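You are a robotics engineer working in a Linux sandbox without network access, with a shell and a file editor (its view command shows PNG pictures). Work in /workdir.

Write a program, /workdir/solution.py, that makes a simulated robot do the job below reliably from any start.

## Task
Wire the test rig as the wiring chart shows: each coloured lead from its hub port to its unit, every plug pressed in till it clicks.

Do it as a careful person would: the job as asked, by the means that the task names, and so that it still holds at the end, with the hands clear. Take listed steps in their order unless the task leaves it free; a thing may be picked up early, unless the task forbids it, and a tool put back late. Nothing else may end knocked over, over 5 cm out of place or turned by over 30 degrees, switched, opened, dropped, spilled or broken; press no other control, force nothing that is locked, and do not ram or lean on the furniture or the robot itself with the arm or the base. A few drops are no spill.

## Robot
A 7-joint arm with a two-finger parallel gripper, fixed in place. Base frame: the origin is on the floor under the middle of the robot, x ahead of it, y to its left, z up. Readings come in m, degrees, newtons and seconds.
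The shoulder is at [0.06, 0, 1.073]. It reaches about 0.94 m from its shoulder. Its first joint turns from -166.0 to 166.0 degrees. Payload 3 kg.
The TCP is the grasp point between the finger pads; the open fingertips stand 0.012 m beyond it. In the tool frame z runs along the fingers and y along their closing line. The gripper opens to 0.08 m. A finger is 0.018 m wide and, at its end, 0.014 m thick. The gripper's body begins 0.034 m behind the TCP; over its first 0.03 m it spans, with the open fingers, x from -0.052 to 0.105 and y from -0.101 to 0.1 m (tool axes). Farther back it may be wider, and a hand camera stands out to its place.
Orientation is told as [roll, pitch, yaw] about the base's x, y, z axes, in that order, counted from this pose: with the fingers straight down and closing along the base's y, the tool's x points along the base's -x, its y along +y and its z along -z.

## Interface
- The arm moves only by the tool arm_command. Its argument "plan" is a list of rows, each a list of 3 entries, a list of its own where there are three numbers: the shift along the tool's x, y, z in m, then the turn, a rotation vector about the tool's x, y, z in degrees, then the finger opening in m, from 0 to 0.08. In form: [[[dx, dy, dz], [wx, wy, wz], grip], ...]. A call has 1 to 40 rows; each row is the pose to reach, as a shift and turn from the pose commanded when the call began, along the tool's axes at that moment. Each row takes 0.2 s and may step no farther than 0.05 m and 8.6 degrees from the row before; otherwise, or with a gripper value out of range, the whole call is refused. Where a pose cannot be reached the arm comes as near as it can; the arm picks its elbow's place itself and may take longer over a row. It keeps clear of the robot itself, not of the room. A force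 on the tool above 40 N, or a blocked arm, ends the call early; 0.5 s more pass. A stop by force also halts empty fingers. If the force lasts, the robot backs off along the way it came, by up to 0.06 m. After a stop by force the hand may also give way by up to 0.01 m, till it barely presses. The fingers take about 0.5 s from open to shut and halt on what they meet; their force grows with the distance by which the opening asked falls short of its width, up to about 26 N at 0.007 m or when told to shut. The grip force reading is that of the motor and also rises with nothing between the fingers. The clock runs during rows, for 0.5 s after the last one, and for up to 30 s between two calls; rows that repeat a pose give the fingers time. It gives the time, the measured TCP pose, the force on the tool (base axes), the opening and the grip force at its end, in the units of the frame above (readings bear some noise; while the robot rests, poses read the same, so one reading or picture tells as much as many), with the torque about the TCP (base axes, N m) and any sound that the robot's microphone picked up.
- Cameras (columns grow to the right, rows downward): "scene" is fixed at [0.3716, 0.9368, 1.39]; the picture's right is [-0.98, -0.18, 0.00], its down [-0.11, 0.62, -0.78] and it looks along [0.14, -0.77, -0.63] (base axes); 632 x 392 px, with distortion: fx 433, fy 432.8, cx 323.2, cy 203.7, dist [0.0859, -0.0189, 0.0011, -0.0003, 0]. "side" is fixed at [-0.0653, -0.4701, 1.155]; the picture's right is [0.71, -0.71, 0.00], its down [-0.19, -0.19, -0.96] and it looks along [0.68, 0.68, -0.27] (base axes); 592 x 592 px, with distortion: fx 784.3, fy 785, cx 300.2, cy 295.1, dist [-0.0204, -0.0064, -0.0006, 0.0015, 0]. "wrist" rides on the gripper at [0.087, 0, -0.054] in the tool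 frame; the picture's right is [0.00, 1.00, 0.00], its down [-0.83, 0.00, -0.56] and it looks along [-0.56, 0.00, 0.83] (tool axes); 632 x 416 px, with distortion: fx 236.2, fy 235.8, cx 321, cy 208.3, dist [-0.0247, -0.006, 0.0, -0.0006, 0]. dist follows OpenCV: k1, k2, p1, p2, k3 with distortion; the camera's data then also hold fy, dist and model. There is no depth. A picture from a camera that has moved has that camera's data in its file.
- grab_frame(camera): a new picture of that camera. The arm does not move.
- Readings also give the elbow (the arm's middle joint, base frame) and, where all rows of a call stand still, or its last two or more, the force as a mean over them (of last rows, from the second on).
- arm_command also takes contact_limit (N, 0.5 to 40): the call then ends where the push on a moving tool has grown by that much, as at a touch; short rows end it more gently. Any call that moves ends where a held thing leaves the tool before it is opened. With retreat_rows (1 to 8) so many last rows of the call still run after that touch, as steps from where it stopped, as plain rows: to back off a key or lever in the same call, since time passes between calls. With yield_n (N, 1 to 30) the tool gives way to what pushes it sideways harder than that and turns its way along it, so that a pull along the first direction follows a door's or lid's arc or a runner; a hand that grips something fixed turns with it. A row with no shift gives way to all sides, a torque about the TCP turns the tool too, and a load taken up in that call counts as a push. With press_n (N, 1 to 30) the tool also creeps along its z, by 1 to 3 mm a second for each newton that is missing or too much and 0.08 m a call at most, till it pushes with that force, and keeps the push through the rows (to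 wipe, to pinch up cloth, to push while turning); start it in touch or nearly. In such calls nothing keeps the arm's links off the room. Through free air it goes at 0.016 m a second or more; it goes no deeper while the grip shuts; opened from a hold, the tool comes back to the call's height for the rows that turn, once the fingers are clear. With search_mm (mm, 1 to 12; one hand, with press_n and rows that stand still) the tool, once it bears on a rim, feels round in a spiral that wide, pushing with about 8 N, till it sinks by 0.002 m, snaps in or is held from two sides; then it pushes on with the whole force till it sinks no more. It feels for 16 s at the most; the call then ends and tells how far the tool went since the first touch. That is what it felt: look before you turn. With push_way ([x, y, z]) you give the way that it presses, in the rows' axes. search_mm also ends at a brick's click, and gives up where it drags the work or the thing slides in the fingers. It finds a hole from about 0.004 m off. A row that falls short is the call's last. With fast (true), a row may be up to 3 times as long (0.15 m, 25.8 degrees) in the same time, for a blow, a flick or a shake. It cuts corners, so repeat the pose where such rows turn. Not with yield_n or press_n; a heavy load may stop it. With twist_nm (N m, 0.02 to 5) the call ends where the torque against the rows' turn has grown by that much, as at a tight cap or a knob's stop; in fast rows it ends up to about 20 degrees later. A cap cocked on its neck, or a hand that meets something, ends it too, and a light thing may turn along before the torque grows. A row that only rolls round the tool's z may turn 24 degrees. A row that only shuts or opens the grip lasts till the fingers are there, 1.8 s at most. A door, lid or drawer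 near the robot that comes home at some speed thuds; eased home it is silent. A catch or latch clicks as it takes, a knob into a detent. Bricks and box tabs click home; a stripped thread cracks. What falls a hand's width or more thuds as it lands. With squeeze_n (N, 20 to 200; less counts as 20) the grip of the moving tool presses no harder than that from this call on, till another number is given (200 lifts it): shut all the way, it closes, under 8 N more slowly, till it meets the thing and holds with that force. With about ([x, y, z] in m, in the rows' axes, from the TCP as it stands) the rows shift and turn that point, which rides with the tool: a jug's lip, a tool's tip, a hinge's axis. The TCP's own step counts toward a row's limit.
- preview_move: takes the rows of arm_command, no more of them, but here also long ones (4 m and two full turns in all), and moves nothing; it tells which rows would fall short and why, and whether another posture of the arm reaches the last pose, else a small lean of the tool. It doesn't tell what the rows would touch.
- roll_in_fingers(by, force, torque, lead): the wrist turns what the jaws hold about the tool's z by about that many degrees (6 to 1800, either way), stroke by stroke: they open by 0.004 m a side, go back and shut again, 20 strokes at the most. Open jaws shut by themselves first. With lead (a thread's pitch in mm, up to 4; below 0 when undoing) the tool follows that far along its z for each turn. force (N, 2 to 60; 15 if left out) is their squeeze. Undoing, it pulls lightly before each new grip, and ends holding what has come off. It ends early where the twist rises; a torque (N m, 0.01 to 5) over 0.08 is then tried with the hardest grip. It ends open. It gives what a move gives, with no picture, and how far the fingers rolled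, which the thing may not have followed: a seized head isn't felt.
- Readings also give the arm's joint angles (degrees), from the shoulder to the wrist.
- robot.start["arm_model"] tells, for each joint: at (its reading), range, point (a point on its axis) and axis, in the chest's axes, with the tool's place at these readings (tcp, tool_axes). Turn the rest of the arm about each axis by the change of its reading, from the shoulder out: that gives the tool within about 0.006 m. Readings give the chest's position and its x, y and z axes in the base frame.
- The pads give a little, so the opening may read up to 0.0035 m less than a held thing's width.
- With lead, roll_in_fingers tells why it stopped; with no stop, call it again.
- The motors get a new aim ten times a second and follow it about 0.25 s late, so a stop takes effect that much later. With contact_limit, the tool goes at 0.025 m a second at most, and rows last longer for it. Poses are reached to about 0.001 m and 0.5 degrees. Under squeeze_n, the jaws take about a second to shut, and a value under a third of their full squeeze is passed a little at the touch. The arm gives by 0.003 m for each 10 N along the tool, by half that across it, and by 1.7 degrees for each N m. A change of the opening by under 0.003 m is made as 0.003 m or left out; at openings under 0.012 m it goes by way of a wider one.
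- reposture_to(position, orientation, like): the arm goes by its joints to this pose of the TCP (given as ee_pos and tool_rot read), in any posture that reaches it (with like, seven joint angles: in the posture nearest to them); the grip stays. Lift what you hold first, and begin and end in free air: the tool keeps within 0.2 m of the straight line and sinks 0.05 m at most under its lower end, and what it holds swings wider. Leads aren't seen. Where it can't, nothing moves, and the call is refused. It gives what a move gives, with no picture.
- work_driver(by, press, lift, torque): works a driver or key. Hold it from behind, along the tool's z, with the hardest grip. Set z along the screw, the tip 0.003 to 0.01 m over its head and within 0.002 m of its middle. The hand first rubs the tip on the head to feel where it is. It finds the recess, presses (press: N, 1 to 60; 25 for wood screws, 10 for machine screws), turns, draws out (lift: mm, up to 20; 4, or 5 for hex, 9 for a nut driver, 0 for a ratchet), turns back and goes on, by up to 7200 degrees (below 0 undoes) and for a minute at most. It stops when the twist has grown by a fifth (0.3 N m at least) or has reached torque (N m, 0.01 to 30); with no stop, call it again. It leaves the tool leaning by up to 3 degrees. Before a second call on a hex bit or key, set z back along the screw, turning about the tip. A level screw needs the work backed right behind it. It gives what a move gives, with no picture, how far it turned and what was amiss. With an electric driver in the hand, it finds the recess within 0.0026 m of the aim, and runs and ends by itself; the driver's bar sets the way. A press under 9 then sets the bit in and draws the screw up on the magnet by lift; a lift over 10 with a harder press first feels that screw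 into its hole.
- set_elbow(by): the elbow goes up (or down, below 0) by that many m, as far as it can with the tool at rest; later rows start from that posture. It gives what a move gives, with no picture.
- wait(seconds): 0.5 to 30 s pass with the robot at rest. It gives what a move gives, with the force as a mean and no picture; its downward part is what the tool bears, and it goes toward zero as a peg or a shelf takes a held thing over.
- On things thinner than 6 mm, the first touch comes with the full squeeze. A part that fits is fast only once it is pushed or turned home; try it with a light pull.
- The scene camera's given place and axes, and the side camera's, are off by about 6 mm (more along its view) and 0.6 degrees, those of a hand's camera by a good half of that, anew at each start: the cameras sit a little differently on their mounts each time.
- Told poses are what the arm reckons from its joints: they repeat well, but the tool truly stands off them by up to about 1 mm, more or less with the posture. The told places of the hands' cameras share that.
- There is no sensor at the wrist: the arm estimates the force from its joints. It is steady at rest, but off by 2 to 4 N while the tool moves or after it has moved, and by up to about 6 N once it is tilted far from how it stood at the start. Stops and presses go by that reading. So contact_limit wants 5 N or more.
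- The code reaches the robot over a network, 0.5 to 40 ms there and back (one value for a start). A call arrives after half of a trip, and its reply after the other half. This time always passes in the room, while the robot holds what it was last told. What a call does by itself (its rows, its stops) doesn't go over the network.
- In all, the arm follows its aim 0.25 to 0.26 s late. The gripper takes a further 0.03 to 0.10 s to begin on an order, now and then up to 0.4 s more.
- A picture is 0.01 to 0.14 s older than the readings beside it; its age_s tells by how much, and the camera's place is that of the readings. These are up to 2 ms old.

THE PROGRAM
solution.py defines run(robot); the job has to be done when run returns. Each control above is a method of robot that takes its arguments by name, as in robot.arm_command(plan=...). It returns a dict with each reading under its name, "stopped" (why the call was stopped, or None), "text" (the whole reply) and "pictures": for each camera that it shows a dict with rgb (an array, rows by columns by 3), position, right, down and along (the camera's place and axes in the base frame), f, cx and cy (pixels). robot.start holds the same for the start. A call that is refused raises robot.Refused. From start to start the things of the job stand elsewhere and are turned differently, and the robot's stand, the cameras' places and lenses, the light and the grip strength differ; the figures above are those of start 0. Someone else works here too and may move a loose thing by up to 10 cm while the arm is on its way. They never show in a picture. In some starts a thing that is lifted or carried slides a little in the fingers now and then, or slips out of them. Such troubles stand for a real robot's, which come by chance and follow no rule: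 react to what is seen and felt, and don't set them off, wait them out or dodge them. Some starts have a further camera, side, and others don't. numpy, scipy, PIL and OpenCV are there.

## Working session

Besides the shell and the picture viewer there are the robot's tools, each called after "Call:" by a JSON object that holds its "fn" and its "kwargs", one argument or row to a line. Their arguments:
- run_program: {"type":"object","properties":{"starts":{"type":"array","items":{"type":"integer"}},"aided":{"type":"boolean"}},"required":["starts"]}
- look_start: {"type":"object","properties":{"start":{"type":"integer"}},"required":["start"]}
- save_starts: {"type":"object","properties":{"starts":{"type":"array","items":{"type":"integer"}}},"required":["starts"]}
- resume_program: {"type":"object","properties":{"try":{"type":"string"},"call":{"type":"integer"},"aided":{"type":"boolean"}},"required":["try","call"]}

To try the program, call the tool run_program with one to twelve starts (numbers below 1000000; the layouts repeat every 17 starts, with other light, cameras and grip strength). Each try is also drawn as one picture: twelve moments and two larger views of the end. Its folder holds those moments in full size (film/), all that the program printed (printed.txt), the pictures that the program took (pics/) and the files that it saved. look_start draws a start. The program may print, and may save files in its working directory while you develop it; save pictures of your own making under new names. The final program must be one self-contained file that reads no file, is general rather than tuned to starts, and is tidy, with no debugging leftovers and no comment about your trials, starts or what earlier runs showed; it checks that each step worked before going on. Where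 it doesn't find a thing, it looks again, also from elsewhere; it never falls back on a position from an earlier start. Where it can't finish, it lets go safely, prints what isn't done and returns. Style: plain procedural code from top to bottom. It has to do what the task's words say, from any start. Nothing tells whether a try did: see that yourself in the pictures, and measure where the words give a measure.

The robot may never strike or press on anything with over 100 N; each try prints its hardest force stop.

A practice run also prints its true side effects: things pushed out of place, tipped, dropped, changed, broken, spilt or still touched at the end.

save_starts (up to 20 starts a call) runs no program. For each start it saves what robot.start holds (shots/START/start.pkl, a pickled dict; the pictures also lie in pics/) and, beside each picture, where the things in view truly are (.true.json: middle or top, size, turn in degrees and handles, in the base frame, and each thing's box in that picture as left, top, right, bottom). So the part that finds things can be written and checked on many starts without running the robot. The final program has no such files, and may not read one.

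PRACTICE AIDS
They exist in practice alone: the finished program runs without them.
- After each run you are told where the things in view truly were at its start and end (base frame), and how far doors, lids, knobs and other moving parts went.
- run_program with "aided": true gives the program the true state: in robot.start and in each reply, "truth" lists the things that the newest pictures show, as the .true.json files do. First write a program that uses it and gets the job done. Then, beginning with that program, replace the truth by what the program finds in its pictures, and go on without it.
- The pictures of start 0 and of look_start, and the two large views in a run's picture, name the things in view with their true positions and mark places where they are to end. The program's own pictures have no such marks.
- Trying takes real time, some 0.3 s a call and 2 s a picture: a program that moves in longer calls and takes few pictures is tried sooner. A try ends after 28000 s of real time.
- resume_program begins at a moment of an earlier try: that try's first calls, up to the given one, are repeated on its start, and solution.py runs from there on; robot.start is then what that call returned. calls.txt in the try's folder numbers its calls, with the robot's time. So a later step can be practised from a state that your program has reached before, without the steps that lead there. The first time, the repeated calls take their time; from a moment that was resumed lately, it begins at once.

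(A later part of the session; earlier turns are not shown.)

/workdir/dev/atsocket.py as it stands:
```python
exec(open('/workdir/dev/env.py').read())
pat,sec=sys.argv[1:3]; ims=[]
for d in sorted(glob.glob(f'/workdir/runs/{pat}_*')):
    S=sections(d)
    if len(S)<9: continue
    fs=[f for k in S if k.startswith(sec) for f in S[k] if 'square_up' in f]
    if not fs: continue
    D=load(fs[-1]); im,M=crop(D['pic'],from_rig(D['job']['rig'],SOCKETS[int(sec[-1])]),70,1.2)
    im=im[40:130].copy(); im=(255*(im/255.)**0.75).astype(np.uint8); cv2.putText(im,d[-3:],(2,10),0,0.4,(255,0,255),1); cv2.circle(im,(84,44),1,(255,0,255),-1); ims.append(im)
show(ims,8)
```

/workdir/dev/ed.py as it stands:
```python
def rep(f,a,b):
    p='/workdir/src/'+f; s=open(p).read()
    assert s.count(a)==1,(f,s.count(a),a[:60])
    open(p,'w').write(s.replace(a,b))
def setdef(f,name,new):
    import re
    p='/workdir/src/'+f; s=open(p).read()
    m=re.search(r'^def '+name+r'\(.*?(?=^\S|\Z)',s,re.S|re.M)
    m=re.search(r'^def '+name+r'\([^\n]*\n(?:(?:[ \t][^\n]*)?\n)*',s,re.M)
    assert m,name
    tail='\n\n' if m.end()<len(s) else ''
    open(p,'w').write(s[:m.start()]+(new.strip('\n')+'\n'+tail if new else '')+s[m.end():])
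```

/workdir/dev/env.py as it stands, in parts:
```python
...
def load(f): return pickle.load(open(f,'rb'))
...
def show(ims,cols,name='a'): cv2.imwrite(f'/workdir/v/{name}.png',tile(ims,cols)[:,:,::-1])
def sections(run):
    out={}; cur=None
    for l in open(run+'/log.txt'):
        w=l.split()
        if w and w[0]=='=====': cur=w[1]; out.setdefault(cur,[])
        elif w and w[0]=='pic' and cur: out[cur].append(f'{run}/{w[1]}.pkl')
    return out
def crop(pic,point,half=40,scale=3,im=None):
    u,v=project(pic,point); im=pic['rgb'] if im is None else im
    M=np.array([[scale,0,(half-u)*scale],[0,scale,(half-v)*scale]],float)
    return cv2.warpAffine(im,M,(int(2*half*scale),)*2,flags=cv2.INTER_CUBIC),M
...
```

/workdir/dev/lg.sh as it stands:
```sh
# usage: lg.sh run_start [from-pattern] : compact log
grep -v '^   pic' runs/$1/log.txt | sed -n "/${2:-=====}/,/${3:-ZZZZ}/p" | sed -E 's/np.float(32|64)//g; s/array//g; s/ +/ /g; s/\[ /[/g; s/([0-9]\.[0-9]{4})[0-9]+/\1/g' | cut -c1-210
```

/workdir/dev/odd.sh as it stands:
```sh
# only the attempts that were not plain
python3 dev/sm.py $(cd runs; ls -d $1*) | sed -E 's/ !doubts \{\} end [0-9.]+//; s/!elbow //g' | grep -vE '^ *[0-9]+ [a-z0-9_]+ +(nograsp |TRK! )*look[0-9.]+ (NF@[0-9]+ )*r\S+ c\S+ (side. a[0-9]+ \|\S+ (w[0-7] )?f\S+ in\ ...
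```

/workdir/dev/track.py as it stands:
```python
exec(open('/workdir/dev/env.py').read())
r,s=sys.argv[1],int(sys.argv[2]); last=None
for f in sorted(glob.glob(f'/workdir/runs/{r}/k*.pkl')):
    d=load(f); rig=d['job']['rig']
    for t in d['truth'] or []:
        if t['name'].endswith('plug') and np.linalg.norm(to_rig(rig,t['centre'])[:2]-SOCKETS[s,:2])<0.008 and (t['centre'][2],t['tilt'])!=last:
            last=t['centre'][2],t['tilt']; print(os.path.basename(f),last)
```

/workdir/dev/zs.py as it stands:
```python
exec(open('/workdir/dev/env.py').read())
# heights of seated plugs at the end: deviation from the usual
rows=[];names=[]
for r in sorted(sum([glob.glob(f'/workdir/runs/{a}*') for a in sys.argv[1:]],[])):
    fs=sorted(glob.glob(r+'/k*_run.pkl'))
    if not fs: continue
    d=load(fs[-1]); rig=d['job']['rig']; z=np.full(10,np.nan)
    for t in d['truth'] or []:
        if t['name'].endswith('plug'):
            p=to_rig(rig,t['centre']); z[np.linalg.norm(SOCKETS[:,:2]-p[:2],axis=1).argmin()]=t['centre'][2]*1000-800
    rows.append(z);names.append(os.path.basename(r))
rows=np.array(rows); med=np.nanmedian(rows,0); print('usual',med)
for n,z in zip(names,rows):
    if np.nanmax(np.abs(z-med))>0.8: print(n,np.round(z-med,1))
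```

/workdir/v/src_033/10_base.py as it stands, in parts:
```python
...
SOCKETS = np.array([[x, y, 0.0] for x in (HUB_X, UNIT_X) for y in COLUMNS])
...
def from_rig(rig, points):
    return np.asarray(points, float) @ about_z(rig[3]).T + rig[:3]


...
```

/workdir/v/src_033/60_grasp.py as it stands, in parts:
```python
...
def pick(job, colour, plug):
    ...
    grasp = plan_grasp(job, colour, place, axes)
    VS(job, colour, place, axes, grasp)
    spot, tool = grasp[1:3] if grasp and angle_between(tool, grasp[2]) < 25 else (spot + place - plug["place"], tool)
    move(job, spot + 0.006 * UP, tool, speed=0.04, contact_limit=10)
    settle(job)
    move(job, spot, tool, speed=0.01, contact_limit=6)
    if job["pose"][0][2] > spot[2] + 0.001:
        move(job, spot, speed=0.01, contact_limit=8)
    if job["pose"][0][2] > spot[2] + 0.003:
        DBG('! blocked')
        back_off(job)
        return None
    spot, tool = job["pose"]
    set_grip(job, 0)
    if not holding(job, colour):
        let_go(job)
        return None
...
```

View /workdir/v/a.png

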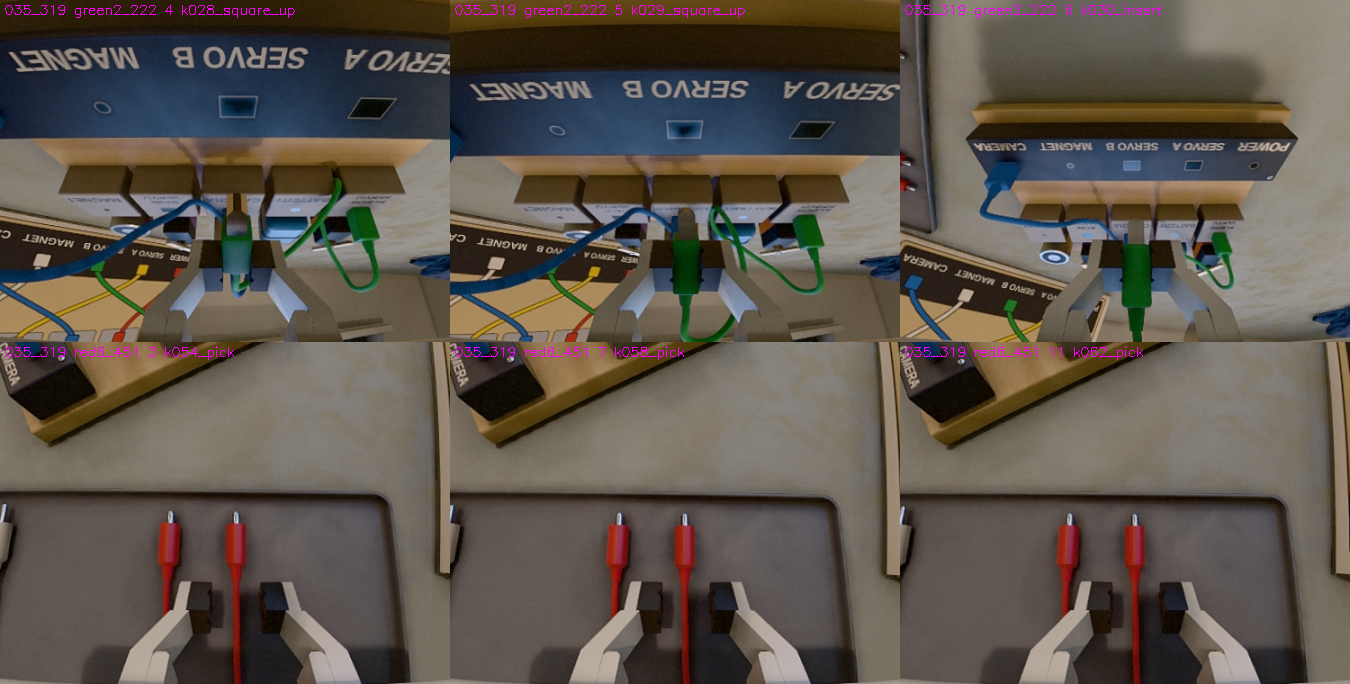

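```bash
cd /workdir && cat > /tmp/e.py <<'E'
exec(open('/workdir/dev/ed.py').read())
rep('60_grasp.py','''    if job["pose"][0][2] > spot[2] + 0.003:''','''    if job["pose"][0][2] > spot[2] + (0.005 if plug["flat"] else 0.003):''')
E
python3 /tmp/e.py; sh dev/build.sh
```

```text
(no output)
```

Call:
{"fn": "run_program", "kwargs": {
  "starts": [341,342,343,349,350,351,352,353,354,355,358,371],
  "aided": true
}}

```text
start 341: the program ran to its end; ended at 555 s after 393 calls; force stops 0; side effects: none; picture: runs/039_start341/film.png
truly, at the start (base frame, m): red lead middle [0.758, -0.008, 0.757]; red plug middle [0.781, 0.092, 0.76], turned 179.0 degrees; red plug middle [0.737, 0.093, 0.76], turned 179.0 degrees; yellow lead middle [0.512, -0.004, 0.757]; yellow plug middle [0.535, 0.097, 0.76], turned 179.0 degrees; yellow plug middle [0.491, 0.098, 0.76], turned 179.0 degrees; green lead middle [0.84, -0.008, 0.757]; green plug middle [0.863, 0.093, 0.76], turned 179.0 degrees; green plug middle [0.819, 0.094, 0.76], turned 179.0 degrees; white lead middle [0.594, -0.006, 0.757]; white plug middle [0.617, 0.097, 0.76], turned 179.0 degrees; white plug middle [0.573, 0.097, 0.76], turned 179.0 degrees; blue lead middle [0.676, -0.006, 0.757]; blue plug middle [0.699, 0.093, 0.759], turned 179.0 degrees; blue plug middle [0.655, 0.094, 0.759], turned 179.0 degrees; test rig middle [0.664, 0.323, 0.785], turned -85.0 degrees
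truly, at the end (base frame, m): red lead middle [0.649, 0.408, 0.838]; red plug middle [0.577, 0.42, 0.807], turned -177.0 degrees; red plug middle [0.688, 0.377, 0.806], turned -85.0 degrees; yellow lead middle [0.671, 0.32, 0.832]; yellow plug middle [0.696, 0.274, 0.805], turned -85.0 degrees; yellow plug middle [0.582, 0.368, 0.805], turned 95.0 degrees; green lead middle [0.625, 0.415, 0.82]; green plug middle [0.586, 0.316, 0.805], turned -85.0 degrees; green plug middle [0.683, 0.429, 0.805], turned -85.0 degrees; white lead middle [0.684, 0.276, 0.834]; white plug middle [0.701, 0.222, 0.804], turned -55.0 degrees; white plug middle [0.591, 0.265, 0.805], turned 69.0 degrees; blue lead middle [0.68, 0.272, 0.822]; blue plug middle [0.594, 0.213, 0.807], turned 95.0 degrees; blue plug middle [0.692, 0.325, 0.807], turned -85.0 degrees; test rig middle [0.664, 0.323, 0.785], turned -85.0 degrees

start 342: the program ran to its end; ended at 611 s after 432 calls; force stops 0; side effects: none; picture: runs/039_start342/film.png
truly, at the start (base frame, m): red lead middle [0.772, 0.024, 0.757]; red plug middle [0.791, 0.125, 0.76], turned -179.0 degrees; red plug middle [0.747, 0.124, 0.76], turned -179.0 degrees; yellow lead middle [0.526, 0.019, 0.757]; yellow plug middle [0.545, 0.121, 0.76], turned -179.0 degrees; yellow plug middle [0.501, 0.12, 0.76], turned -179.0 degrees; green lead middle [0.854, 0.026, 0.757]; green plug middle [0.873, 0.128, 0.76], turned -179.0 degrees; green plug middle [0.829, 0.127, 0.76], turned -179.0 degrees; white lead middle [0.608, 0.02, 0.757]; white plug middle [0.627, 0.123, 0.76], turned -179.0 degrees; white plug middle [0.583, 0.122, 0.76], turned -179.0 degrees; blue lead middle [0.69, 0.022, 0.757]; blue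 plug middle [0.709, 0.123, 0.759], turned -179.0 degrees; blue plug middle [0.665, 0.122, 0.759], turned -179.0 degrees
truly, at the end (base frame, m): red lead middle [0.646, 0.421, 0.834]; red plug middle [0.568, 0.422, 0.807], turned -167.0 degrees; red plug middle [0.684, 0.396, 0.806], turned -76.0 degrees; yellow lead middle [0.677, 0.331, 0.83]; yellow plug middle [0.708, 0.295, 0.805], turned -77.0 degrees; yellow plug middle [0.581, 0.371, 0.805], turned 104.0 degrees; green lead middle [0.678, 0.396, 0.827]; green plug middle [0.593, 0.321, 0.805], turned 104.0 degrees; green plug middle [0.672, 0.447, 0.804], turned -76.0 degrees; white lead middle [0.699, 0.297, 0.839]; white plug middle [0.721, 0.244, 0.804], turned -46.0 degrees; white plug middle [0.605, 0.27, 0.804], turned 103.0 degrees; blue lead middle [0.692, 0.289, 0.821]; blue plug middle [0.616, 0.219, 0.807], turned 103.0 degrees; blue plug middle [0.696, 0.345, 0.807], turned -76.0 degrees; test rig middle [0.669, 0.339, 0.785], turned -77.0 degrees

start 343: the program ran to its end; ended at 587 s after 412 calls; force stops 0; side effects: none; picture: runs/039_start343/film.png
truly, at the start (base frame, m): red lead middle [0.658, 0.078, 0.757]; red plug middle [0.679, 0.178, 0.76], turned -180.0 degrees; red plug middle [0.635, 0.178, 0.76], turned -180.0 degrees; yellow lead middle [0.412, 0.077, 0.757]; yellow plug middle [0.433, 0.178, 0.76], turned -180.0 degrees; yellow plug middle [0.389, 0.178, 0.76], turned -180.0 degrees; green lead middle [0.74, 0.078, 0.757]; green plug middle [0.761, 0.18, 0.76], turned -180.0 degrees; green plug middle [0.717, 0.18, 0.76], turned -180.0 degrees; white lead middle [0.494, 0.077, 0.757]; white plug middle [0.515, 0.179, 0.76], turned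 -180.0 degrees; white plug middle [0.471, 0.179, 0.76], turned -180.0 degrees; blue lead middle [0.575, 0.078, 0.757]; blue plug middle [0.597, 0.177, 0.759], turned -180.0 degrees; blue plug middle [0.553, 0.177, 0.759], turned -180.0 degrees; test rig middle [0.559, 0.389, 0.785], turned -100.0 degrees
truly, at the end (base frame, m): red lead middle [0.557, 0.472, 0.826]; red plug middle [0.501, 0.506, 0.807], turned 169.0 degrees; red plug middle [0.596, 0.435, 0.806], turned -99.0 degrees; yellow lead middle [0.566, 0.381, 0.83]; yellow plug middle [0.577, 0.333, 0.805], turned -100.0 degrees; yellow plug middle [0.491, 0.452, 0.807], turned 80.0 degrees; green lead middle [0.545, 0.489, 0.818]; green plug middle [0.482, 0.402, 0.805], turned -100.0 degrees; green plug middle [0.605, 0.486, 0.805], turned -100.0 degrees; white lead middle [0.563, 0.336, 0.832]; white plug middle [0.568, 0.281, 0.804], turned -70.0 degrees; white plug middle [0.473, 0.351, 0.804], turned 36.0 degrees; blue lead middle [0.559, 0.336, 0.822]; blue plug middle [0.462, 0.3, 0.808], turned 80.0 degrees; blue plug middle [0.586, 0.383, 0.807], turned -100.0 degrees; test rig middle [0.559, 0.389, 0.785], turned -100.0 degrees

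start 349: the program ran to its end; ended at 613 s after 425 calls; force stops 0; side effects: none; picture: runs/039_start349/film.png
truly, at the start (base frame, m): red lead middle [0.769, 0.047, 0.757]; red plug middle [0.797, 0.146, 0.76], turned 176.0 degrees; red plug middle [0.753, 0.148, 0.76], turned 177.0 degrees; yellow lead middle [0.524, 0.062, 0.757]; yellow plug middle [0.552, 0.162, 0.76], turned 177.0 degrees; yellow plug middle [0.508, 0.165, 0.76], turned 176.0 degrees; green lead middle [0.851, 0.042, 0.757]; green plug middle [0.879, 0.142, 0.76], turned 177.0 degrees; green plug middle [0.835, 0.145, 0.76], turned 176.0 degrees; white lead middle [0.605, 0.057, 0.757]; white plug middle [0.634, 0.158, 0.76], turned 176.0 degrees; white plug middle [0.59, 0.16, 0.76], turned 177.0 degrees; blue lead middle [0.687, 0.052, 0.757]; blue plug middle [0.715, 0.15, 0.759], turned 177.0 degrees; blue plug middle [0.671, 0.153, 0.759], turned 176.0 degrees; leads tray middle [0.689, 0.075, 0.77], turned 176.0 degrees
truly, at the end (base frame, m): red lead middle [0.654, 0.461, 0.831]; red plug middle [0.572, 0.471, 0.807], turned 98.0 degrees; red plug middle [0.687, 0.44, 0.806], turned -77.0 degrees; yellow lead middle [0.675, 0.383, 0.832]; yellow plug middle [0.706, 0.338, 0.805], turned -79.0 degrees; yellow plug middle [0.583, 0.42, 0.805], turned 101.0 degrees; green lead middle [0.669, 0.443, 0.827]; green plug middle [0.592, 0.369, 0.805], turned 101.0 degrees; green plug middle [0.677, 0.491, 0.805], turned -79.0 degrees; white lead middle [0.692, 0.339, 0.834]; white plug middle [0.716, 0.287, 0.804], turned -48.0 degrees; white plug middle [0.602, 0.318, 0.804], turned 101.0 degrees; blue lead middle [0.688, 0.334, 0.822]; blue plug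 middle [0.611, 0.266, 0.808], turned 101.0 degrees; blue plug middle [0.696, 0.389, 0.807], turned -79.0 degrees; test rig middle [0.669, 0.384, 0.785], turned -79.0 degrees

start 350: the program ran to its end; ended at 566 s after 404 calls; force stops 0; side effects: none; picture: runs/039_start350/film.png
truly, at the start (base frame, m): red lead middle [0.753, 0.127, 0.757]; red plug middle [0.774, 0.228, 0.76], turned -179.0 degrees; red plug middle [0.73, 0.227, 0.76], turned -179.0 degrees; yellow lead middle [0.507, 0.123, 0.757]; yellow plug middle [0.528, 0.225, 0.76], turned -179.0 degrees; yellow plug middle [0.484, 0.224, 0.76], turned -179.0 degrees; green lead middle [0.835, 0.129, 0.757]; green plug middle [0.855, 0.231, 0.76], turned -179.0 degrees; green plug middle [0.811, 0.23, 0.76], turned -179.0 degrees; white lead middle [0.589, 0.124, 0.757]; white plug middle [0.609, 0.227, 0.76], turned -179.0 degrees; white plug middle [0.566, 0.226, 0.76], turned -179.0 degrees; blue lead middle [0.671, 0.126, 0.757]; blue plug middle [0.692, 0.226, 0.759], turned -179.0 degrees; blue plug middle [0.648, 0.225, 0.759], turned -179.0 degrees; leads tray middle [0.671, 0.149, 0.77], turned -179.0 degrees
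truly, at the end (base frame, m): red lead middle [0.689, 0.546, 0.822]; red plug middle [0.601, 0.545, 0.807], turned -138.0 degrees; red plug middle [0.703, 0.486, 0.806], turned -93.0 degrees; yellow lead middle [0.678, 0.43, 0.833]; yellow plug middle [0.697, 0.383, 0.805], turned -94.0 degrees; yellow plug middle [0.598, 0.493, 0.805], turned 86.0 degrees; green lead middle [0.66, 0.525, 0.81]; green plug middle [0.594, 0.441, 0.805], turned -93.0 degrees; green plug middle [0.707, 0.538, 0.804], turned -93.0 degrees; white lead middle [0.689, 0.389, 0.845]; white plug middle [0.693, 0.331, 0.804], turned -63.0 degrees; white plug middle [0.591, 0.389, 0.804], turned 86.0 degrees; blue lead middle [0.646, 0.426, 0.829]; blue plug middle [0.587, 0.338, 0.808], turned -94.0 degrees; blue plug middle [0.7, 0.434, 0.807], turned -92.0 degrees; test rig middle [0.672, 0.436, 0.785], turned -94.0 degrees

start 351: the program ran to its end; ended at 568 s after 404 calls; force stops 0; side effects: none; picture: runs/039_start351/film.png
truly, at the start (base frame, m): red lead middle [0.76, 0.093, 0.757]; red plug middle [0.782, 0.193, 0.76], turned 180.0 degrees; red plug middle [0.738, 0.193, 0.76], turned 180.0 degrees; yellow lead middle [0.514, 0.095, 0.757]; yellow plug middle [0.536, 0.196, 0.76], turned 180.0 degrees; yellow plug middle [0.492, 0.196, 0.76], turned 180.0 degrees; green lead middle [0.842, 0.093, 0.757]; green plug middle [0.864, 0.194, 0.76], turned 180.0 degrees; green plug middle [0.82, 0.195, 0.76], turned 180.0 degrees; white lead middle [0.596, 0.094, 0.757]; white plug middle [0.618, 0.196, 0.76], turned 180.0 degrees; white plug middle [0.574, 0.197, 0.76], turned 180.0 degrees; blue lead middle [0.678, 0.094, 0.757]; blue plug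 middle [0.7, 0.193, 0.759], turned 180.0 degrees; blue plug middle [0.656, 0.194, 0.759], turned 180.0 degrees; leads tray middle [0.678, 0.117, 0.77], turned 180.0 degrees
truly, at the end (base frame, m): red lead middle [0.666, 0.508, 0.838]; red plug middle [0.588, 0.527, 0.807], turned 126.0 degrees; red plug middle [0.699, 0.484, 0.806], turned -85.0 degrees; yellow lead middle [0.682, 0.424, 0.831]; yellow plug middle [0.708, 0.381, 0.805], turned -86.0 degrees; yellow plug middle [0.594, 0.475, 0.805], turned 95.0 degrees; green lead middle [0.685, 0.474, 0.827]; green plug middle [0.597, 0.425, 0.805], turned 95.0 degrees; green plug middle [0.695, 0.536, 0.805], turned -85.0 degrees; white lead middle [0.699, 0.375, 0.846]; white plug middle [0.712, 0.329, 0.804], turned -56.0 degrees; white plug middle [0.603, 0.372, 0.804], turned 139.0 degrees; blue lead middle [0.692, 0.378, 0.821]; blue plug middle [0.605, 0.32, 0.808], turned 95.0 degrees; blue plug middle [0.703, 0.433, 0.807], turned -85.0 degrees; test rig middle [0.676, 0.43, 0.785], turned -85.0 degrees

start 352: the program ran to its end; ended at 570 s after 401 calls; force stops 0; side effects: none; picture: runs/039_start352/film.png
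truly, at the start (base frame, m): red lead middle [0.709, 0.041, 0.757]; red plug middle [0.729, 0.142, 0.76], turned -179.0 degrees; red plug middle [0.685, 0.141, 0.76], turned -179.0 degrees; yellow lead middle [0.463, 0.037, 0.757]; yellow plug middle [0.483, 0.139, 0.76], turned -179.0 degrees; yellow plug middle [0.439, 0.138, 0.76], turned -179.0 degrees; green lead middle [0.791, 0.042, 0.757]; green plug middle [0.811, 0.145, 0.76], turned -179.0 degrees; green plug middle [0.767, 0.144, 0.76], turned -179.0 degrees; white lead middle [0.545, 0.038, 0.757]; white plug middle [0.565, 0.141, 0.76], turned -179.0 degrees; white plug middle [0.521, 0.14, 0.76], turned -179.0 degrees; blue lead middle [0.626, 0.04, 0.757]; blue plug middle [0.647, 0.14, 0.759], turned -179.0 degrees; blue plug middle [0.603, 0.139, 0.759], turned -179.0 degrees
truly, at the end (base frame, m): red lead middle [0.628, 0.449, 0.826]; red plug middle [0.571, 0.477, 0.807], turned 167.0 degrees; red plug middle [0.667, 0.407, 0.806], turned -99.0 degrees; yellow lead middle [0.638, 0.357, 0.832]; yellow plug middle [0.65, 0.305, 0.805], turned -100.0 degrees; yellow plug middle [0.563, 0.424, 0.805], turned 80.0 degrees; green lead middle [0.626, 0.454, 0.82]; green plug middle [0.554, 0.374, 0.805], turned -99.0 degrees; green plug middle [0.676, 0.459, 0.805], turned -99.0 degrees; white lead middle [0.643, 0.313, 0.846]; white plug middle [0.642, 0.253, 0.804], turned -69.0 degrees; white plug middle [0.546, 0.322, 0.804], turned 81.0 degrees; blue lead middle [0.638, 0.307, 0.826]; blue plug middle [0.536, 0.271, 0.807], turned 81.0 degrees; blue plug middle [0.659, 0.356, 0.807], turned -99.0 degrees; test rig middle [0.631, 0.361, 0.785], turned -100.0 degrees

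start 353: the program ran to its end; ended at 553 s after 378 calls; force stops 0; side effects: none; picture: runs/039_start353/film.png
truly, at the start (base frame, m): red lead middle [0.621, 0.134, 0.757]; red plug middle [0.646, 0.233, 0.76], turned 178.0 degrees; red plug middle [0.602, 0.235, 0.76], turned 178.0 degrees; yellow lead middle [0.375, 0.142, 0.757]; yellow plug middle [0.4, 0.243, 0.76], turned 178.0 degrees; yellow plug middle [0.356, 0.244, 0.76], turned 178.0 degrees; green lead middle [0.703, 0.131, 0.757]; green plug middle [0.728, 0.233, 0.76], turned 178.0 degrees; green plug middle [0.684, 0.234, 0.76], turned 178.0 degrees; white lead middle [0.457, 0.139, 0.757]; white plug middle [0.482, 0.241, 0.76], turned 178.0 degrees; white plug middle [0.438, 0.242, 0.76], turned 178.0 degrees; blue lead middle [0.539, 0.137, 0.757]; blue plug middle [0.564, 0.236, 0.759], turned 178.0 degrees; blue plug middle [0.52, 0.237, 0.759], turned 178.0 degrees
truly, at the end (base frame, m): red lead middle [0.493, 0.56, 0.834]; red plug middle [0.417, 0.543, 0.807], turned 158.0 degrees; red plug middle [0.536, 0.549, 0.806], turned -60.0 degrees; yellow lead middle [0.52, 0.512, 0.848]; yellow plug middle [0.587, 0.458, 0.805], turned -61.0 degrees; yellow plug middle [0.443, 0.498, 0.805], turned 119.0 degrees; green lead middle [0.536, 0.527, 0.82]; green plug middle [0.468, 0.452, 0.805], turned 119.0 degrees; green plug middle [0.511, 0.595, 0.805], turned -61.0 degrees; white lead middle [0.578, 0.456, 0.84]; white plug middle [0.612, 0.413, 0.804], turned -31.0 degrees; white plug middle [0.494, 0.407, 0.804], turned 119.0 degrees; blue lead middle [0.523, 0.467, 0.824]; blue plug middle [0.518, 0.362, 0.808], turned -61.0 degrees; blue plug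 middle [0.561, 0.504, 0.807], turned -59.0 degrees; test rig middle [0.537, 0.49, 0.785], turned -61.0 degrees

start 354: the program ran to its end; ended at 586 s after 399 calls; force stops 0; side effects: none; picture: runs/039_start354/film.png
truly, at the start (base frame, m): red lead middle [0.761, 0.103, 0.757]; red plug middle [0.775, 0.205, 0.76], turned -175.0 degrees; red plug middle [0.731, 0.201, 0.76], turned -175.0 degrees; yellow lead middle [0.516, 0.082, 0.757]; yellow plug middle [0.529, 0.185, 0.76], turned -175.0 degrees; yellow plug middle [0.485, 0.181, 0.76], turned -175.0 degrees; green lead middle [0.843, 0.11, 0.757]; green plug middle [0.856, 0.214, 0.76], turned -175.0 degrees; green plug middle [0.812, 0.21, 0.76], turned -175.0 degrees; white lead middle [0.598, 0.089, 0.757]; white plug middle [0.611, 0.193, 0.76], turned -175.0 degrees; white plug middle [0.567, 0.189, 0.76], turned -175.0 degrees; blue lead middle [0.679, 0.096, 0.757]; blue plug middle [0.693, 0.197, 0.759], turned -175.0 degrees; blue plug middle [0.649, 0.194, 0.759], turned -175.0 degrees
truly, at the end (base frame, m): red lead middle [0.688, 0.51, 0.829]; red plug middle [0.717, 0.488, 0.806], turned -84.0 degrees; red plug middle [0.605, 0.528, 0.807], turned 96.0 degrees; yellow lead middle [0.685, 0.459, 0.856]; yellow plug middle [0.729, 0.385, 0.805], turned -84.0 degrees; yellow plug middle [0.612, 0.477, 0.805], turned 96.0 degrees; green lead middle [0.699, 0.481, 0.827]; green plug middle [0.617, 0.425, 0.805], turned 96.0 degrees; green plug middle [0.711, 0.54, 0.804], turned -83.0 degrees; white lead middle [0.718, 0.389, 0.852]; white plug middle [0.734, 0.333, 0.804], turned -53.0 degrees; white plug middle [0.623, 0.373, 0.804], turned 97.0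 degrees; blue lead middle [0.692, 0.374, 0.821]; blue plug middle [0.723, 0.436, 0.807], turned -86.0 degrees; blue plug middle [0.628, 0.32, 0.808], turned 97.0 degrees; test rig middle [0.695, 0.433, 0.785], turned -84.0 degrees

start 355: the program ran to its end; ended at 559 s after 388 calls; force stops 0; side effects: none; picture: runs/039_start355/film.png
truly, at the start (base frame, m): red lead middle [0.708, 0.067, 0.757]; red plug middle [0.732, 0.167, 0.76], turned 179.0 degrees; red plug middle [0.688, 0.167, 0.76], turned 179.0 degrees; yellow lead middle [0.462, 0.071, 0.757]; yellow plug middle [0.486, 0.172, 0.76], turned 179.0 degrees; yellow plug middle [0.442, 0.173, 0.76], turned 179.0 degrees; green lead middle [0.79, 0.066, 0.757]; green plug middle [0.814, 0.167, 0.76], turned 179.0 degrees; green plug middle [0.77, 0.168, 0.76], turned 179.0 degrees; white lead middle [0.544, 0.069, 0.757]; white plug middle [0.568, 0.172, 0.76], turned 179.0 degrees; white plug middle [0.524, 0.172, 0.76], turned 179.0 degrees; blue lead middle [0.626, 0.068, 0.757]; blue plug middle [0.65, 0.168, 0.759], turned 179.0 degrees; blue plug middle [0.606, 0.168, 0.759], turned 179.0 degrees; leads tray middle [0.626, 0.092, 0.77], turned 179.0 degrees
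truly, at the end (base frame, m): red lead middle [0.677, 0.49, 0.833]; red plug middle [0.618, 0.54, 0.807], turned 154.0 degrees; red plug middle [0.694, 0.449, 0.806], turned -114.0 degrees; yellow lead middle [0.651, 0.405, 0.828]; yellow plug middle [0.651, 0.354, 0.805], turned -115.0 degrees; yellow plug middle [0.598, 0.493, 0.805], turned 65.0 degrees; green lead middle [0.665, 0.499, 0.81]; green plug middle [0.575, 0.445, 0.805], turned -114.0 degrees; green plug middle [0.715, 0.496, 0.805], turned -114.0 degrees; white lead middle [0.639, 0.363, 0.832]; white plug middle [0.629, 0.307, 0.804], turned -84.0 degrees; white plug middle [0.555, 0.398, 0.804], turned 65.0 degrees; blue lead middle [0.635, 0.364, 0.823]; blue plug middle [0.532, 0.351, 0.807], turned 66.0 degrees; blue plug middle [0.673, 0.402, 0.807], turned -114.0 degrees; test rig middle [0.647, 0.413, 0.785], turned -114.0 degrees

start 358: the program ran to its end; ended at 715 s after 506 calls; force stops 0; side effects: none; picture: runs/039_start358/film.png
truly, at the start (base frame, m): red lead middle [0.758, -0.008, 0.757]; red plug middle [0.781, 0.092, 0.76], turned 179.0 degrees; red plug middle [0.737, 0.093, 0.76], turned 179.0 degrees; yellow lead middle [0.512, -0.004, 0.757]; yellow plug middle [0.536, 0.097, 0.76], turned 179.0 degrees; yellow plug middle [0.491, 0.097, 0.76], turned 179.0 degrees; green lead middle [0.84, -0.009, 0.757]; green plug middle [0.863, 0.093, 0.76], turned 179.0 degrees; green plug middle [0.819, 0.093, 0.76], turned 179.0 degrees; white lead middle [0.594, -0.006, 0.757]; white plug middle [0.617, 0.096, 0.76], turned 179.0 degrees; white plug middle [0.573, 0.097, 0.76], turned 179.0 degrees; blue lead middle [0.676, -0.006, 0.757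]; blue plug middle [0.699, 0.093, 0.759], turned 179.0 degrees; blue plug middle [0.655, 0.093, 0.759], turned 179.0 degrees; leads tray middle [0.677, 0.017, 0.77], turned 179.0 degrees
truly, at the end (base frame, m): red lead middle [0.653, 0.403, 0.834]; red plug middle [0.577, 0.42, 0.807], turned 125.0 degrees; red plug middle [0.688, 0.377, 0.806], turned -84.0 degrees; yellow lead middle [0.672, 0.317, 0.83]; yellow plug middle [0.696, 0.273, 0.804], turned -85.0 degrees; yellow plug middle [0.583, 0.368, 0.805], turned 95.0 degrees; green lead middle [0.671, 0.375, 0.825]; green plug middle [0.586, 0.317, 0.805], turned 95.0 degrees; green plug middle [0.684, 0.429, 0.805], turned -85.0 degrees; white lead middle [0.688, 0.278, 0.841]; white plug middle [0.701, 0.221, 0.804], turned -55.0 degrees; white plug middle [0.591, 0.265, 0.804], turned 95.0 degrees; blue lead middle [0.68, 0.27, 0.822]; blue plug middle [0.594, 0.213, 0.807], turned 95.0 degrees; blue plug middle [0.692, 0.325, 0.806], turned -85.0 degrees; test rig middle [0.664, 0.323, 0.785], turned -85.0 degrees

start 371: the program ran to its end; ended at 602 s after 425 calls; force stops 0; side effects: none; picture: runs/039_start371/film.png
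truly, at the start (base frame, m): red lead middle [0.761, 0.103, 0.757]; red plug middle [0.775, 0.205, 0.76], turned -175.0 degrees; red plug middle [0.731, 0.201, 0.76], turned -175.0 degrees; yellow lead middle [0.516, 0.082, 0.757]; yellow plug middle [0.529, 0.185, 0.76], turned -175.0 degrees; yellow plug middle [0.485, 0.181, 0.76], turned -175.0 degrees; green lead middle [0.843, 0.11, 0.757]; green plug middle [0.856, 0.214, 0.76], turned -175.0 degrees; green plug middle [0.812, 0.21, 0.76], turned -175.0 degrees; white lead middle [0.598, 0.089, 0.757]; white plug middle [0.611, 0.193, 0.76], turned -175.0 degrees; white plug middle [0.567, 0.189, 0.76], turned -175.0 degrees; blue lead middle [0.679, 0.096, 0.757]; blue plug middle [0.693, 0.197, 0.759], turned -175.0 degrees; blue plug middle [0.649, 0.194, 0.759], turned -175.0 degrees; test rig middle [0.695, 0.433, 0.785], turned -84.0 degrees
truly, at the end (base frame, m): red lead middle [0.685, 0.511, 0.832]; red plug middle [0.605, 0.528, 0.806], turned 105.0 degrees; red plug middle [0.717, 0.488, 0.806], turned -82.0 degrees; yellow lead middle [0.7, 0.429, 0.83]; yellow plug middle [0.728, 0.385, 0.805], turned -84.0 degrees; yellow plug middle [0.612, 0.476, 0.805], turned 95.0 degrees; green lead middle [0.709, 0.491, 0.826]; green plug middle [0.617, 0.425, 0.805], turned 97.0 degrees; green plug middle [0.711, 0.54, 0.805], turned -83.0 degrees; white lead middle [0.719, 0.389, 0.845]; white plug middle [0.734, 0.333, 0.804], turned -53.0 degrees; white plug middle [0.624, 0.373, 0.804], turned 97.0 degrees; blue lead middle [0.674, 0.412, 0.819]; blue plug middle [0.628, 0.321, 0.807], turned -83.0 degrees; blue plug middle [0.722, 0.436, 0.807], turned -83.0 degrees; test rig middle [0.695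, 0.433, 0.785], turned -84.0 degrees
```

```bash
cd /workdir; python3 dev/zs.py 039; sh dev/odd.sh 039; cat runs/039_*/printed.txt; python3 dev/atsocket.py 039 red6; cp v/a.png v/b.png; python3 dev/atsocket.py 039 white9; python3 -c "
import cv2,numpy as np
cv2.imwrite('v/a.png',np.vstack([cv2.imread('v/b.png'),cv2.imread('v/a.png')]))"
```

```text
usual [7.  5.  5.  4.  7.5 5.  6.  7.  5.  4. ]
039_start341 [ 0.   0.   0.   1.  -0.5  0.   0.   0.   0.   0. ]
039_start342 [ 0.   0.   0.   0.  -0.5 -1.   0.   0.   0.   0. ]
039_start343 [0.  2.  0.  0.  0.5 0.  0.  0.  0.  0. ]
039_start350 [ 0.   0.   0.   0.   0.5 -1.   0.   0.   0.   0. ]
039_start354 [ 0.   0.   0.   0.   0.5 -1.   0.   0.   0.   0. ]
039_start358 [ 0.   0.   0.   0.  -0.5  0.   0.  -1.  -1.   0. ]
039_start371 [-1.   0.   0.   0.  -0.5  0.   0.   0.   0.   0. ]
# 039_start341
  78 blue4_78   look0.87 r-0.35 c4.0 sideNone a45 |0/28 w3 f-0.8 in(0,0) <snap10>
 508 white3_508 look0.97 r0.22 c1.3 side1 a60 |0/28 w0 f0.2 in(0,0) <snap3> !doubts {8: -0.09} end 554.8
# 039_start342
 562 white3_562 look0.87 r0.45 c0.8 side1 a40 |0/28 w1 f0.6 in(0,0) <snap15> !doubts {5: -0.07, 8: -0.02} end 610.9
# 039_start343
 136 green5_136 !reposture look0.84 r-0.0 c1.1 side1 a45 |0/28 w2 f-0.3 in(0,-1) <snap16> R
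# 039_start349
 328 red0_328   look0.84 r0.33 c0.5 side1 a45 |0/28 w9 f1.9 in(0,0) <snap18> R
 561 white3_561 look0.84 r0.29 c1.2 side1 a59 |0/28 w3 f-0.2 in(0,0) <snap19> R !doubts {5: -0.05} end 613.2
# 039_start350
  13 blue7_13   look0.59 r0.0 c1.3 side1 a45 |0/28 w2 f-4.1 f-0.9 in(0,0) <snap14>
# 039_start351
 518 white3_518 look0.81 r0.21 c1.3 side1 a60 |0/28 w3 f0.4 in(0,0) <snap16> R !doubts {9: -0.08} end 568.4
# 039_start352
 128 green5_128 look0.76 r-0.0 c1.2 side1 a44 |0/28 w2 f-3.4 f0.1 in(0,0) <snap14>
# 039_start353
 276 red0_276   look0.84 r-0.24 c0.3 side1 a44 |0/28 w9 f0.7 in(0,0) <snap22> R
 382 yellow1_382 look0.79 r0.97 c3.1 side1 a45 |0/28 w9 f0.4 in(0,0) R R <snap23> R
 500 white3_500 look0.89 NF@513 NF@514 r0.36 c0.8 side1 a55 |0/28 w1 f-0.1 in(0,0) <snap18> !doubts {5: 0.04, 9: 0.11} end 553.2
# 039_start354
  14 blue7_14   look0.28 look0.41 r0.0 c1.3 side1 a45 |0/28 w1 f-0.6 in(-1,0) <snap15> R
 315 red0_315   look0.82 r0.13 c0.4 side1 a45 |0/28 w9 f0.8 in(0,0) R R <snap21> R
# 039_start355
 510 white3_510 look0.90 r0.07 c0.2 side1 a49 |0/28 w3 f0.2 in(0,0) <snap16> R !doubts {2: -0.07} end 559.0
# 039_start358
  14 blue7_14   look0.61 r-0.0 c1.3 side1 a44 |0/28 w1 f0.4 w3 f-0.1 in(0,-1) <snap14>
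 133 blue4_133  look0.87 r0.32 c3.0 side1 a55 |0/28 NF@158 !heavy 44.3 43.9 !heavy 0.1 43.9 w21
# 039_start371
  12 blue7_12   look0.58 NF@32 r0.0 c1.3 side1 a44 |0/28 w4 f-3.5 f0.2 in(0,0) <snap12> R
 322 red0_322   look0.84 r0.57 c0.5 side1 a45 |0/28 w7 f2.4 w8 f0.1 in(0,0) R <snap17>
```

View /workdir/v/a.png

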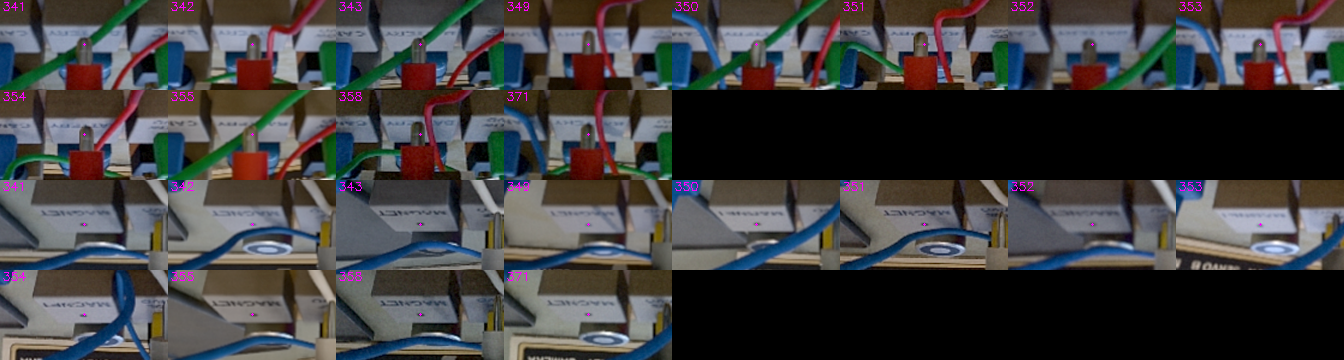

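```bash
cd /workdir && python3 dev/sm.py 039_start343 | tail -3; python3 dev/track.py 039_start343 1; sh dev/lg.sh 039_start343 "yellow1_" "white9_" | grep -A40 ENTERED | cut -c1-130;  python3 dev/sm.py 039_start358 | head -6; python3 dev/sm.py 039_start354
```

```text
 436 yellow1_436 look0.76 r0.84 c3.1 side1 a60 |0/28 w1 f0.0 in(0,0) <snap15>
 477 white9_477 look0.97 r0.0 c1.2 side1 a44 |30/28 w1 f0.5 in(0,0) <snap13>
 541 white3_541 look0.80 r0.56 c-0.1 side1 a45 |0/28 w2 f0.1 in(0,0) <snap7> !doubts {} end 586.6
k036_insert.pkl (0.921, 40)
k057_view.pkl (0.807, 7)
k063_view.pkl (0.807, 6)
k068_view.pkl (0.807, 5)
ENTERED 0 0
 . 471.9 [-0.0829 0.0524 0.0281] [0.1, -28.4, -10.5] F [0.5 -3.1 13. ] w 0.0143 22.9 q [57, 32, -9, 116, -49, 25, 105] 
lean 0.008 depth 8.2 [0.5 -3.1 13. ] [-0.12 0.14 0.14] set()
 . 472.8 [-0.083 0.0524 0.0275] [0.2, -28.5, -10.5] F [1.4 -3. 15.7] w 0.0143 22.7 q [58, 32, -10, 116, -50, 25, 105] 
lean 0.008 depth 8.8 [1.4 -3. 15.7] [-0.12 0.09 0.1 ] set()
 . 473.8 [-0.0829 0.0518 0.0241] [0.4, -28.4, -10.5] F [1.5 -2.1 14.7] w 0.0143 23.0 q [57, 33, -10, 116, -50, 24, 105] snap
lean 0.0092 depth 12.2 [1.5 -2.1 14.7] [0.07 0.36 0.15] {'snap'}
 . 474.7 [-0.0828 0.0519 0.0241] [0.3, -28.3, -10.4] F [3.6 0.7 3.9] w 0.0143 22.9 q [57, 33, -10, 116, -50, 24, 105] 
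lean 0 depth 12.2 [3.6 0.7 3.9] [0.15 0.31 0.16] {'snap'}
 true pressed yellow rig [-0.0787 0.0527 0.0129] tool [0.0017 0.0008 0.0118] yaw 90 tilt 1
 . 475.7 [-0.0832 0.051 0.0238] [0.3, -28.3, -10.4] F [-0.2 0.7 4. ] w 0.0262 0.1 q [57, 33, -10, 116, -50, 24, 105] 
 . 477.4 [-0.1168 0.0505 0.0967] [0.3, -28.3, -10.4] F [-0.5 1. 0.7] w 0.0265 0.0 q [59, 21, -7, 121, -46, 31, 102] 
===== white9_477
# 039_start358
  14 blue7_14   look0.61 r-0.0 c1.3 side1 a44 |0/28 w1 f0.4 w3 f-0.1 in(0,-1) <snap14>
 133 blue4_133  look0.87 r0.32 c3.0 side1 a55 |0/28 NF@158 !heavy 44.3 43.9 !heavy 0.1 43.9 w21
 168 blue4_168  nograsp look0.34 r-0.01 c0.6 side1 a40 |0/28 w1 f-1.1 in(0,0) <snap6>
 284 green5_284 look0.84 r-0.0 c1.2 side1 a45 |0/28 w2 f0.1 in(0,0) <snap13> R
 344 green2_344 look0.87 r0.56 c4.3 side0 a44 |-90/20 w5 f-0.2 in(0,0) <snap21> R
# 039_start354
  14 blue7_14   look0.28 look0.41 r0.0 c1.3 side1 a45 |0/28 w1 f-0.6 in(-1,0) <snap15> R
 103 blue4_103  !elbow look0.81 r0.8 c2.0 side0 a45 |90/28 w2 f-0.3 in(0,0) <snap7>
 149 green5_149 nograsp look0.62 r0.0 c1.2 side1 a44 |0/28 w0 f-0.7 in(0,0) <snap13> R
 207 green2_207 look0.87 r0.66 c4.7 side0 a44 |-90/28 w1 f-0.5 in(0,0) <snap14>
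 254 red6_254   look0.52 r0.0 c1.2 side1 a44 |0/28 w1 f-0.1 in(0,0) <snap13>
 315 red0_315   look0.82 r0.13 c0.4 side1 a45 |0/28 w9 f0.8 in(0,0) R R <snap21> R
 368 yellow8_368 look0.75 r0.0 c1.2 side1 a45 |0/28 w2 f-0.2 in(0,0) <snap11>
 425 yellow1_425 look0.82 r0.04 c2.7 side1 a59 |0/28 w2 f-0.3 in(0,0) <snap14> R
 469 white9_469 look0.95 r0.0 c1.3 side1 a45 |30/28 w1 f-0.2 in(0,0) R <snap13> R
 537 white3_537 look0.79 r0.35 c0.3 side1 a45 |0/28 w1 f-0.5 in(0,0) <snap12> !doubts {} end 585.8
```

```bash
cd /workdir && cat > /tmp/p.py <<'E'
exec(open('/workdir/dev/env.py').read())
S=sections('/workdir/runs/039_start343'); ims=[]
for f in S['yellow1_436'][-2:]+S['white9_477'][:1]+S['white3_541'][-6:-2]:
    D=load(f); pt=from_rig(D['job']['rig'],SOCKETS[1]+[0,0,0.01]); h=int(12/np.linalg.norm(D['pic']['position']-pt)); im=crop(D['pic'],pt,h,160/h)[0]; ims.append((255*(im/255.)**0.65).astype(np.uint8))
show(ims,4)
E
python3 /tmp/p.py; sh dev/lg.sh 039_start358 blue7_14 blue4_168 | awk '/^ \. /{print $2; next} {print substr($0,1,70)}' | tr '\n' ';' | cut -c1-2600
```

```text
===== blue7_14;16.1;track 28 [-0.207 0.1251 -0.0138];20.6;22.1;track 22 [-0.0291 -0.1288 0.0411];fit blue [-0.0285 -0.2278 -0.0334] [0.0912 0.9946 0.0491] 0.3662 0.787;plug blue [-0.0286 -0.2278 -0.0345] [0.09 1. -0. ] roll 0.0 cost 1.3 e;fit blue [0.015 -0.2323 -0.0338] [0.0686 0.9955 0.0659] -0.0201 0.7668;plug blue [0.0153 -0.2321 -0.0344] [0.09 1. 0. ] roll 0.0 cost 1.3 err;27.9;29.4;last look [0.6066] [0.4748 -1.7895 -0.1644] tool z [0.066 0.7036 -0.70;plug blue [-0.0284 -0.2278 -0.0343] [0.1 0.99 0. ] roll -0.0 cost 1.3 ;31.6;33.0;33.7;34.6;held {'colour': 'blue', 'side': 1, 'pivot': ([-0.0062, -0. , 0.0092]),; true picked blue rig [-0.0279 -0.2286 -0.0335] tool [-0.0019 -0. 0.01;38.9;42.9;45.4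;47.7;track 28 [0.6369 0.3527 0.0009];stance 0 28;49.7;track 24 [-0.3588 0.0871 0.0132]; true carried blue rig [-0.0403 -0.0002 0.0425] tool [-0.001 -0.0003 0;51.5;52.8;55.1;56.2; true wiped blue rig [-0.0577 0.0073 0.0165] tool [-0.0043 -0.0003 0.0;57.5;59.3;60.2;lean 0.003 depth 0.409 [-0.2 -1.1 2.4] [0.36 0.12 0.19] set();61.1;lean 0.003 depth 0.409 [-1.1 -1.9 7. ] [0.34 0.1 0.18] set();felt 0.409;61.8;62.8;63.7;lean 0.005 depth 0.6 [-0.8 -0.3 4. ] [0.27 0.03 0.24] set();64.6;lean 0.005 depth 1.7 [-1.9 -1.1 6.5] [0.24 0.05 0.24] set();65.5;lean 0.006 depth 1.9 [-2.9 -1.6 9.5] [0.23 0.05 0.24] set(); true missed blue rig [0.0269 -0.0008 0.0205] tool [-0.0042 -0.0006 0.;66.3;67.2;68.1;lean 0.005 depth -0.4 [-1. -0.7 4.6] [0.32 0.18 0.25] set();69.0;lean 0.005 depth -0.4 [-2.3 -1.4 7.7] [0.31 0.21 0.24] set();70.0;lean 0.006 depth -0.4 [-2.9 -1.7 9.3] [0.3 0.2 0.24] set(); true missed blue rig [0.0271 0.0012 0.0225] tool [-0.0038 -0.0002 0.0;70.7;71.6;72.5;lean 0.005 depth -0.2 [-0.9 -1.6 4.6] [0.14 0.06 0.24] set();73.5;lean 0.005 depth -0.2 [-2.7 -2.6 9.1] [0.1 0.09 0.23] set();74.4;lean 0.006 depth -0.1 [-3.3 -2.7 10.9] [0.06 0.1 0.21] set(); true missed blue rig [0.0278 -0.0018 0.0225] tool [-0.0043 0.0003 0.0;75.1;76.0;77.0;lean 0.005 depth 0.8 [0.7 0. 2.7] [0.14 0.07 0.3 ] set();77.9;lean 0.005 depth 2.0 [-1.2 -0.6 5.2] [0.17 0.12 0.33] set();78.8;lean 0.006 depth 2.2 [-2.6 -1.5 8.5] [0.13 0.13 0.32] set(); true missed blue rig [0.0259 -0.0007 0.0205] tool [-0.0041 -0.0006 0.;79.7;80.6;81.5;lean 0.005 depth 0.0 [-0.7 -0.5 3.8] [0.1 0.26 0.01] set();82.5;lean 0.005 depth 0.0 [-2.4 -1.4 8.8] [0.08 0.21 0.02] set();83.4;lean 0.006 depth 0.0 [-3.1 -1.8 10.7] [0.08 0.2 0.02] set(); true missed blue rig [0.029 0.0001 0.0225] tool [-0.0042 0.0003 0.013;84.1;85.0;86.0;lean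 0.005 depth -0.2 [-0.5 -0.6 3.7] [0.3 0.1 0.06] set();86.9;lean 0.005 depth -0.2 [-2.3 -1
```

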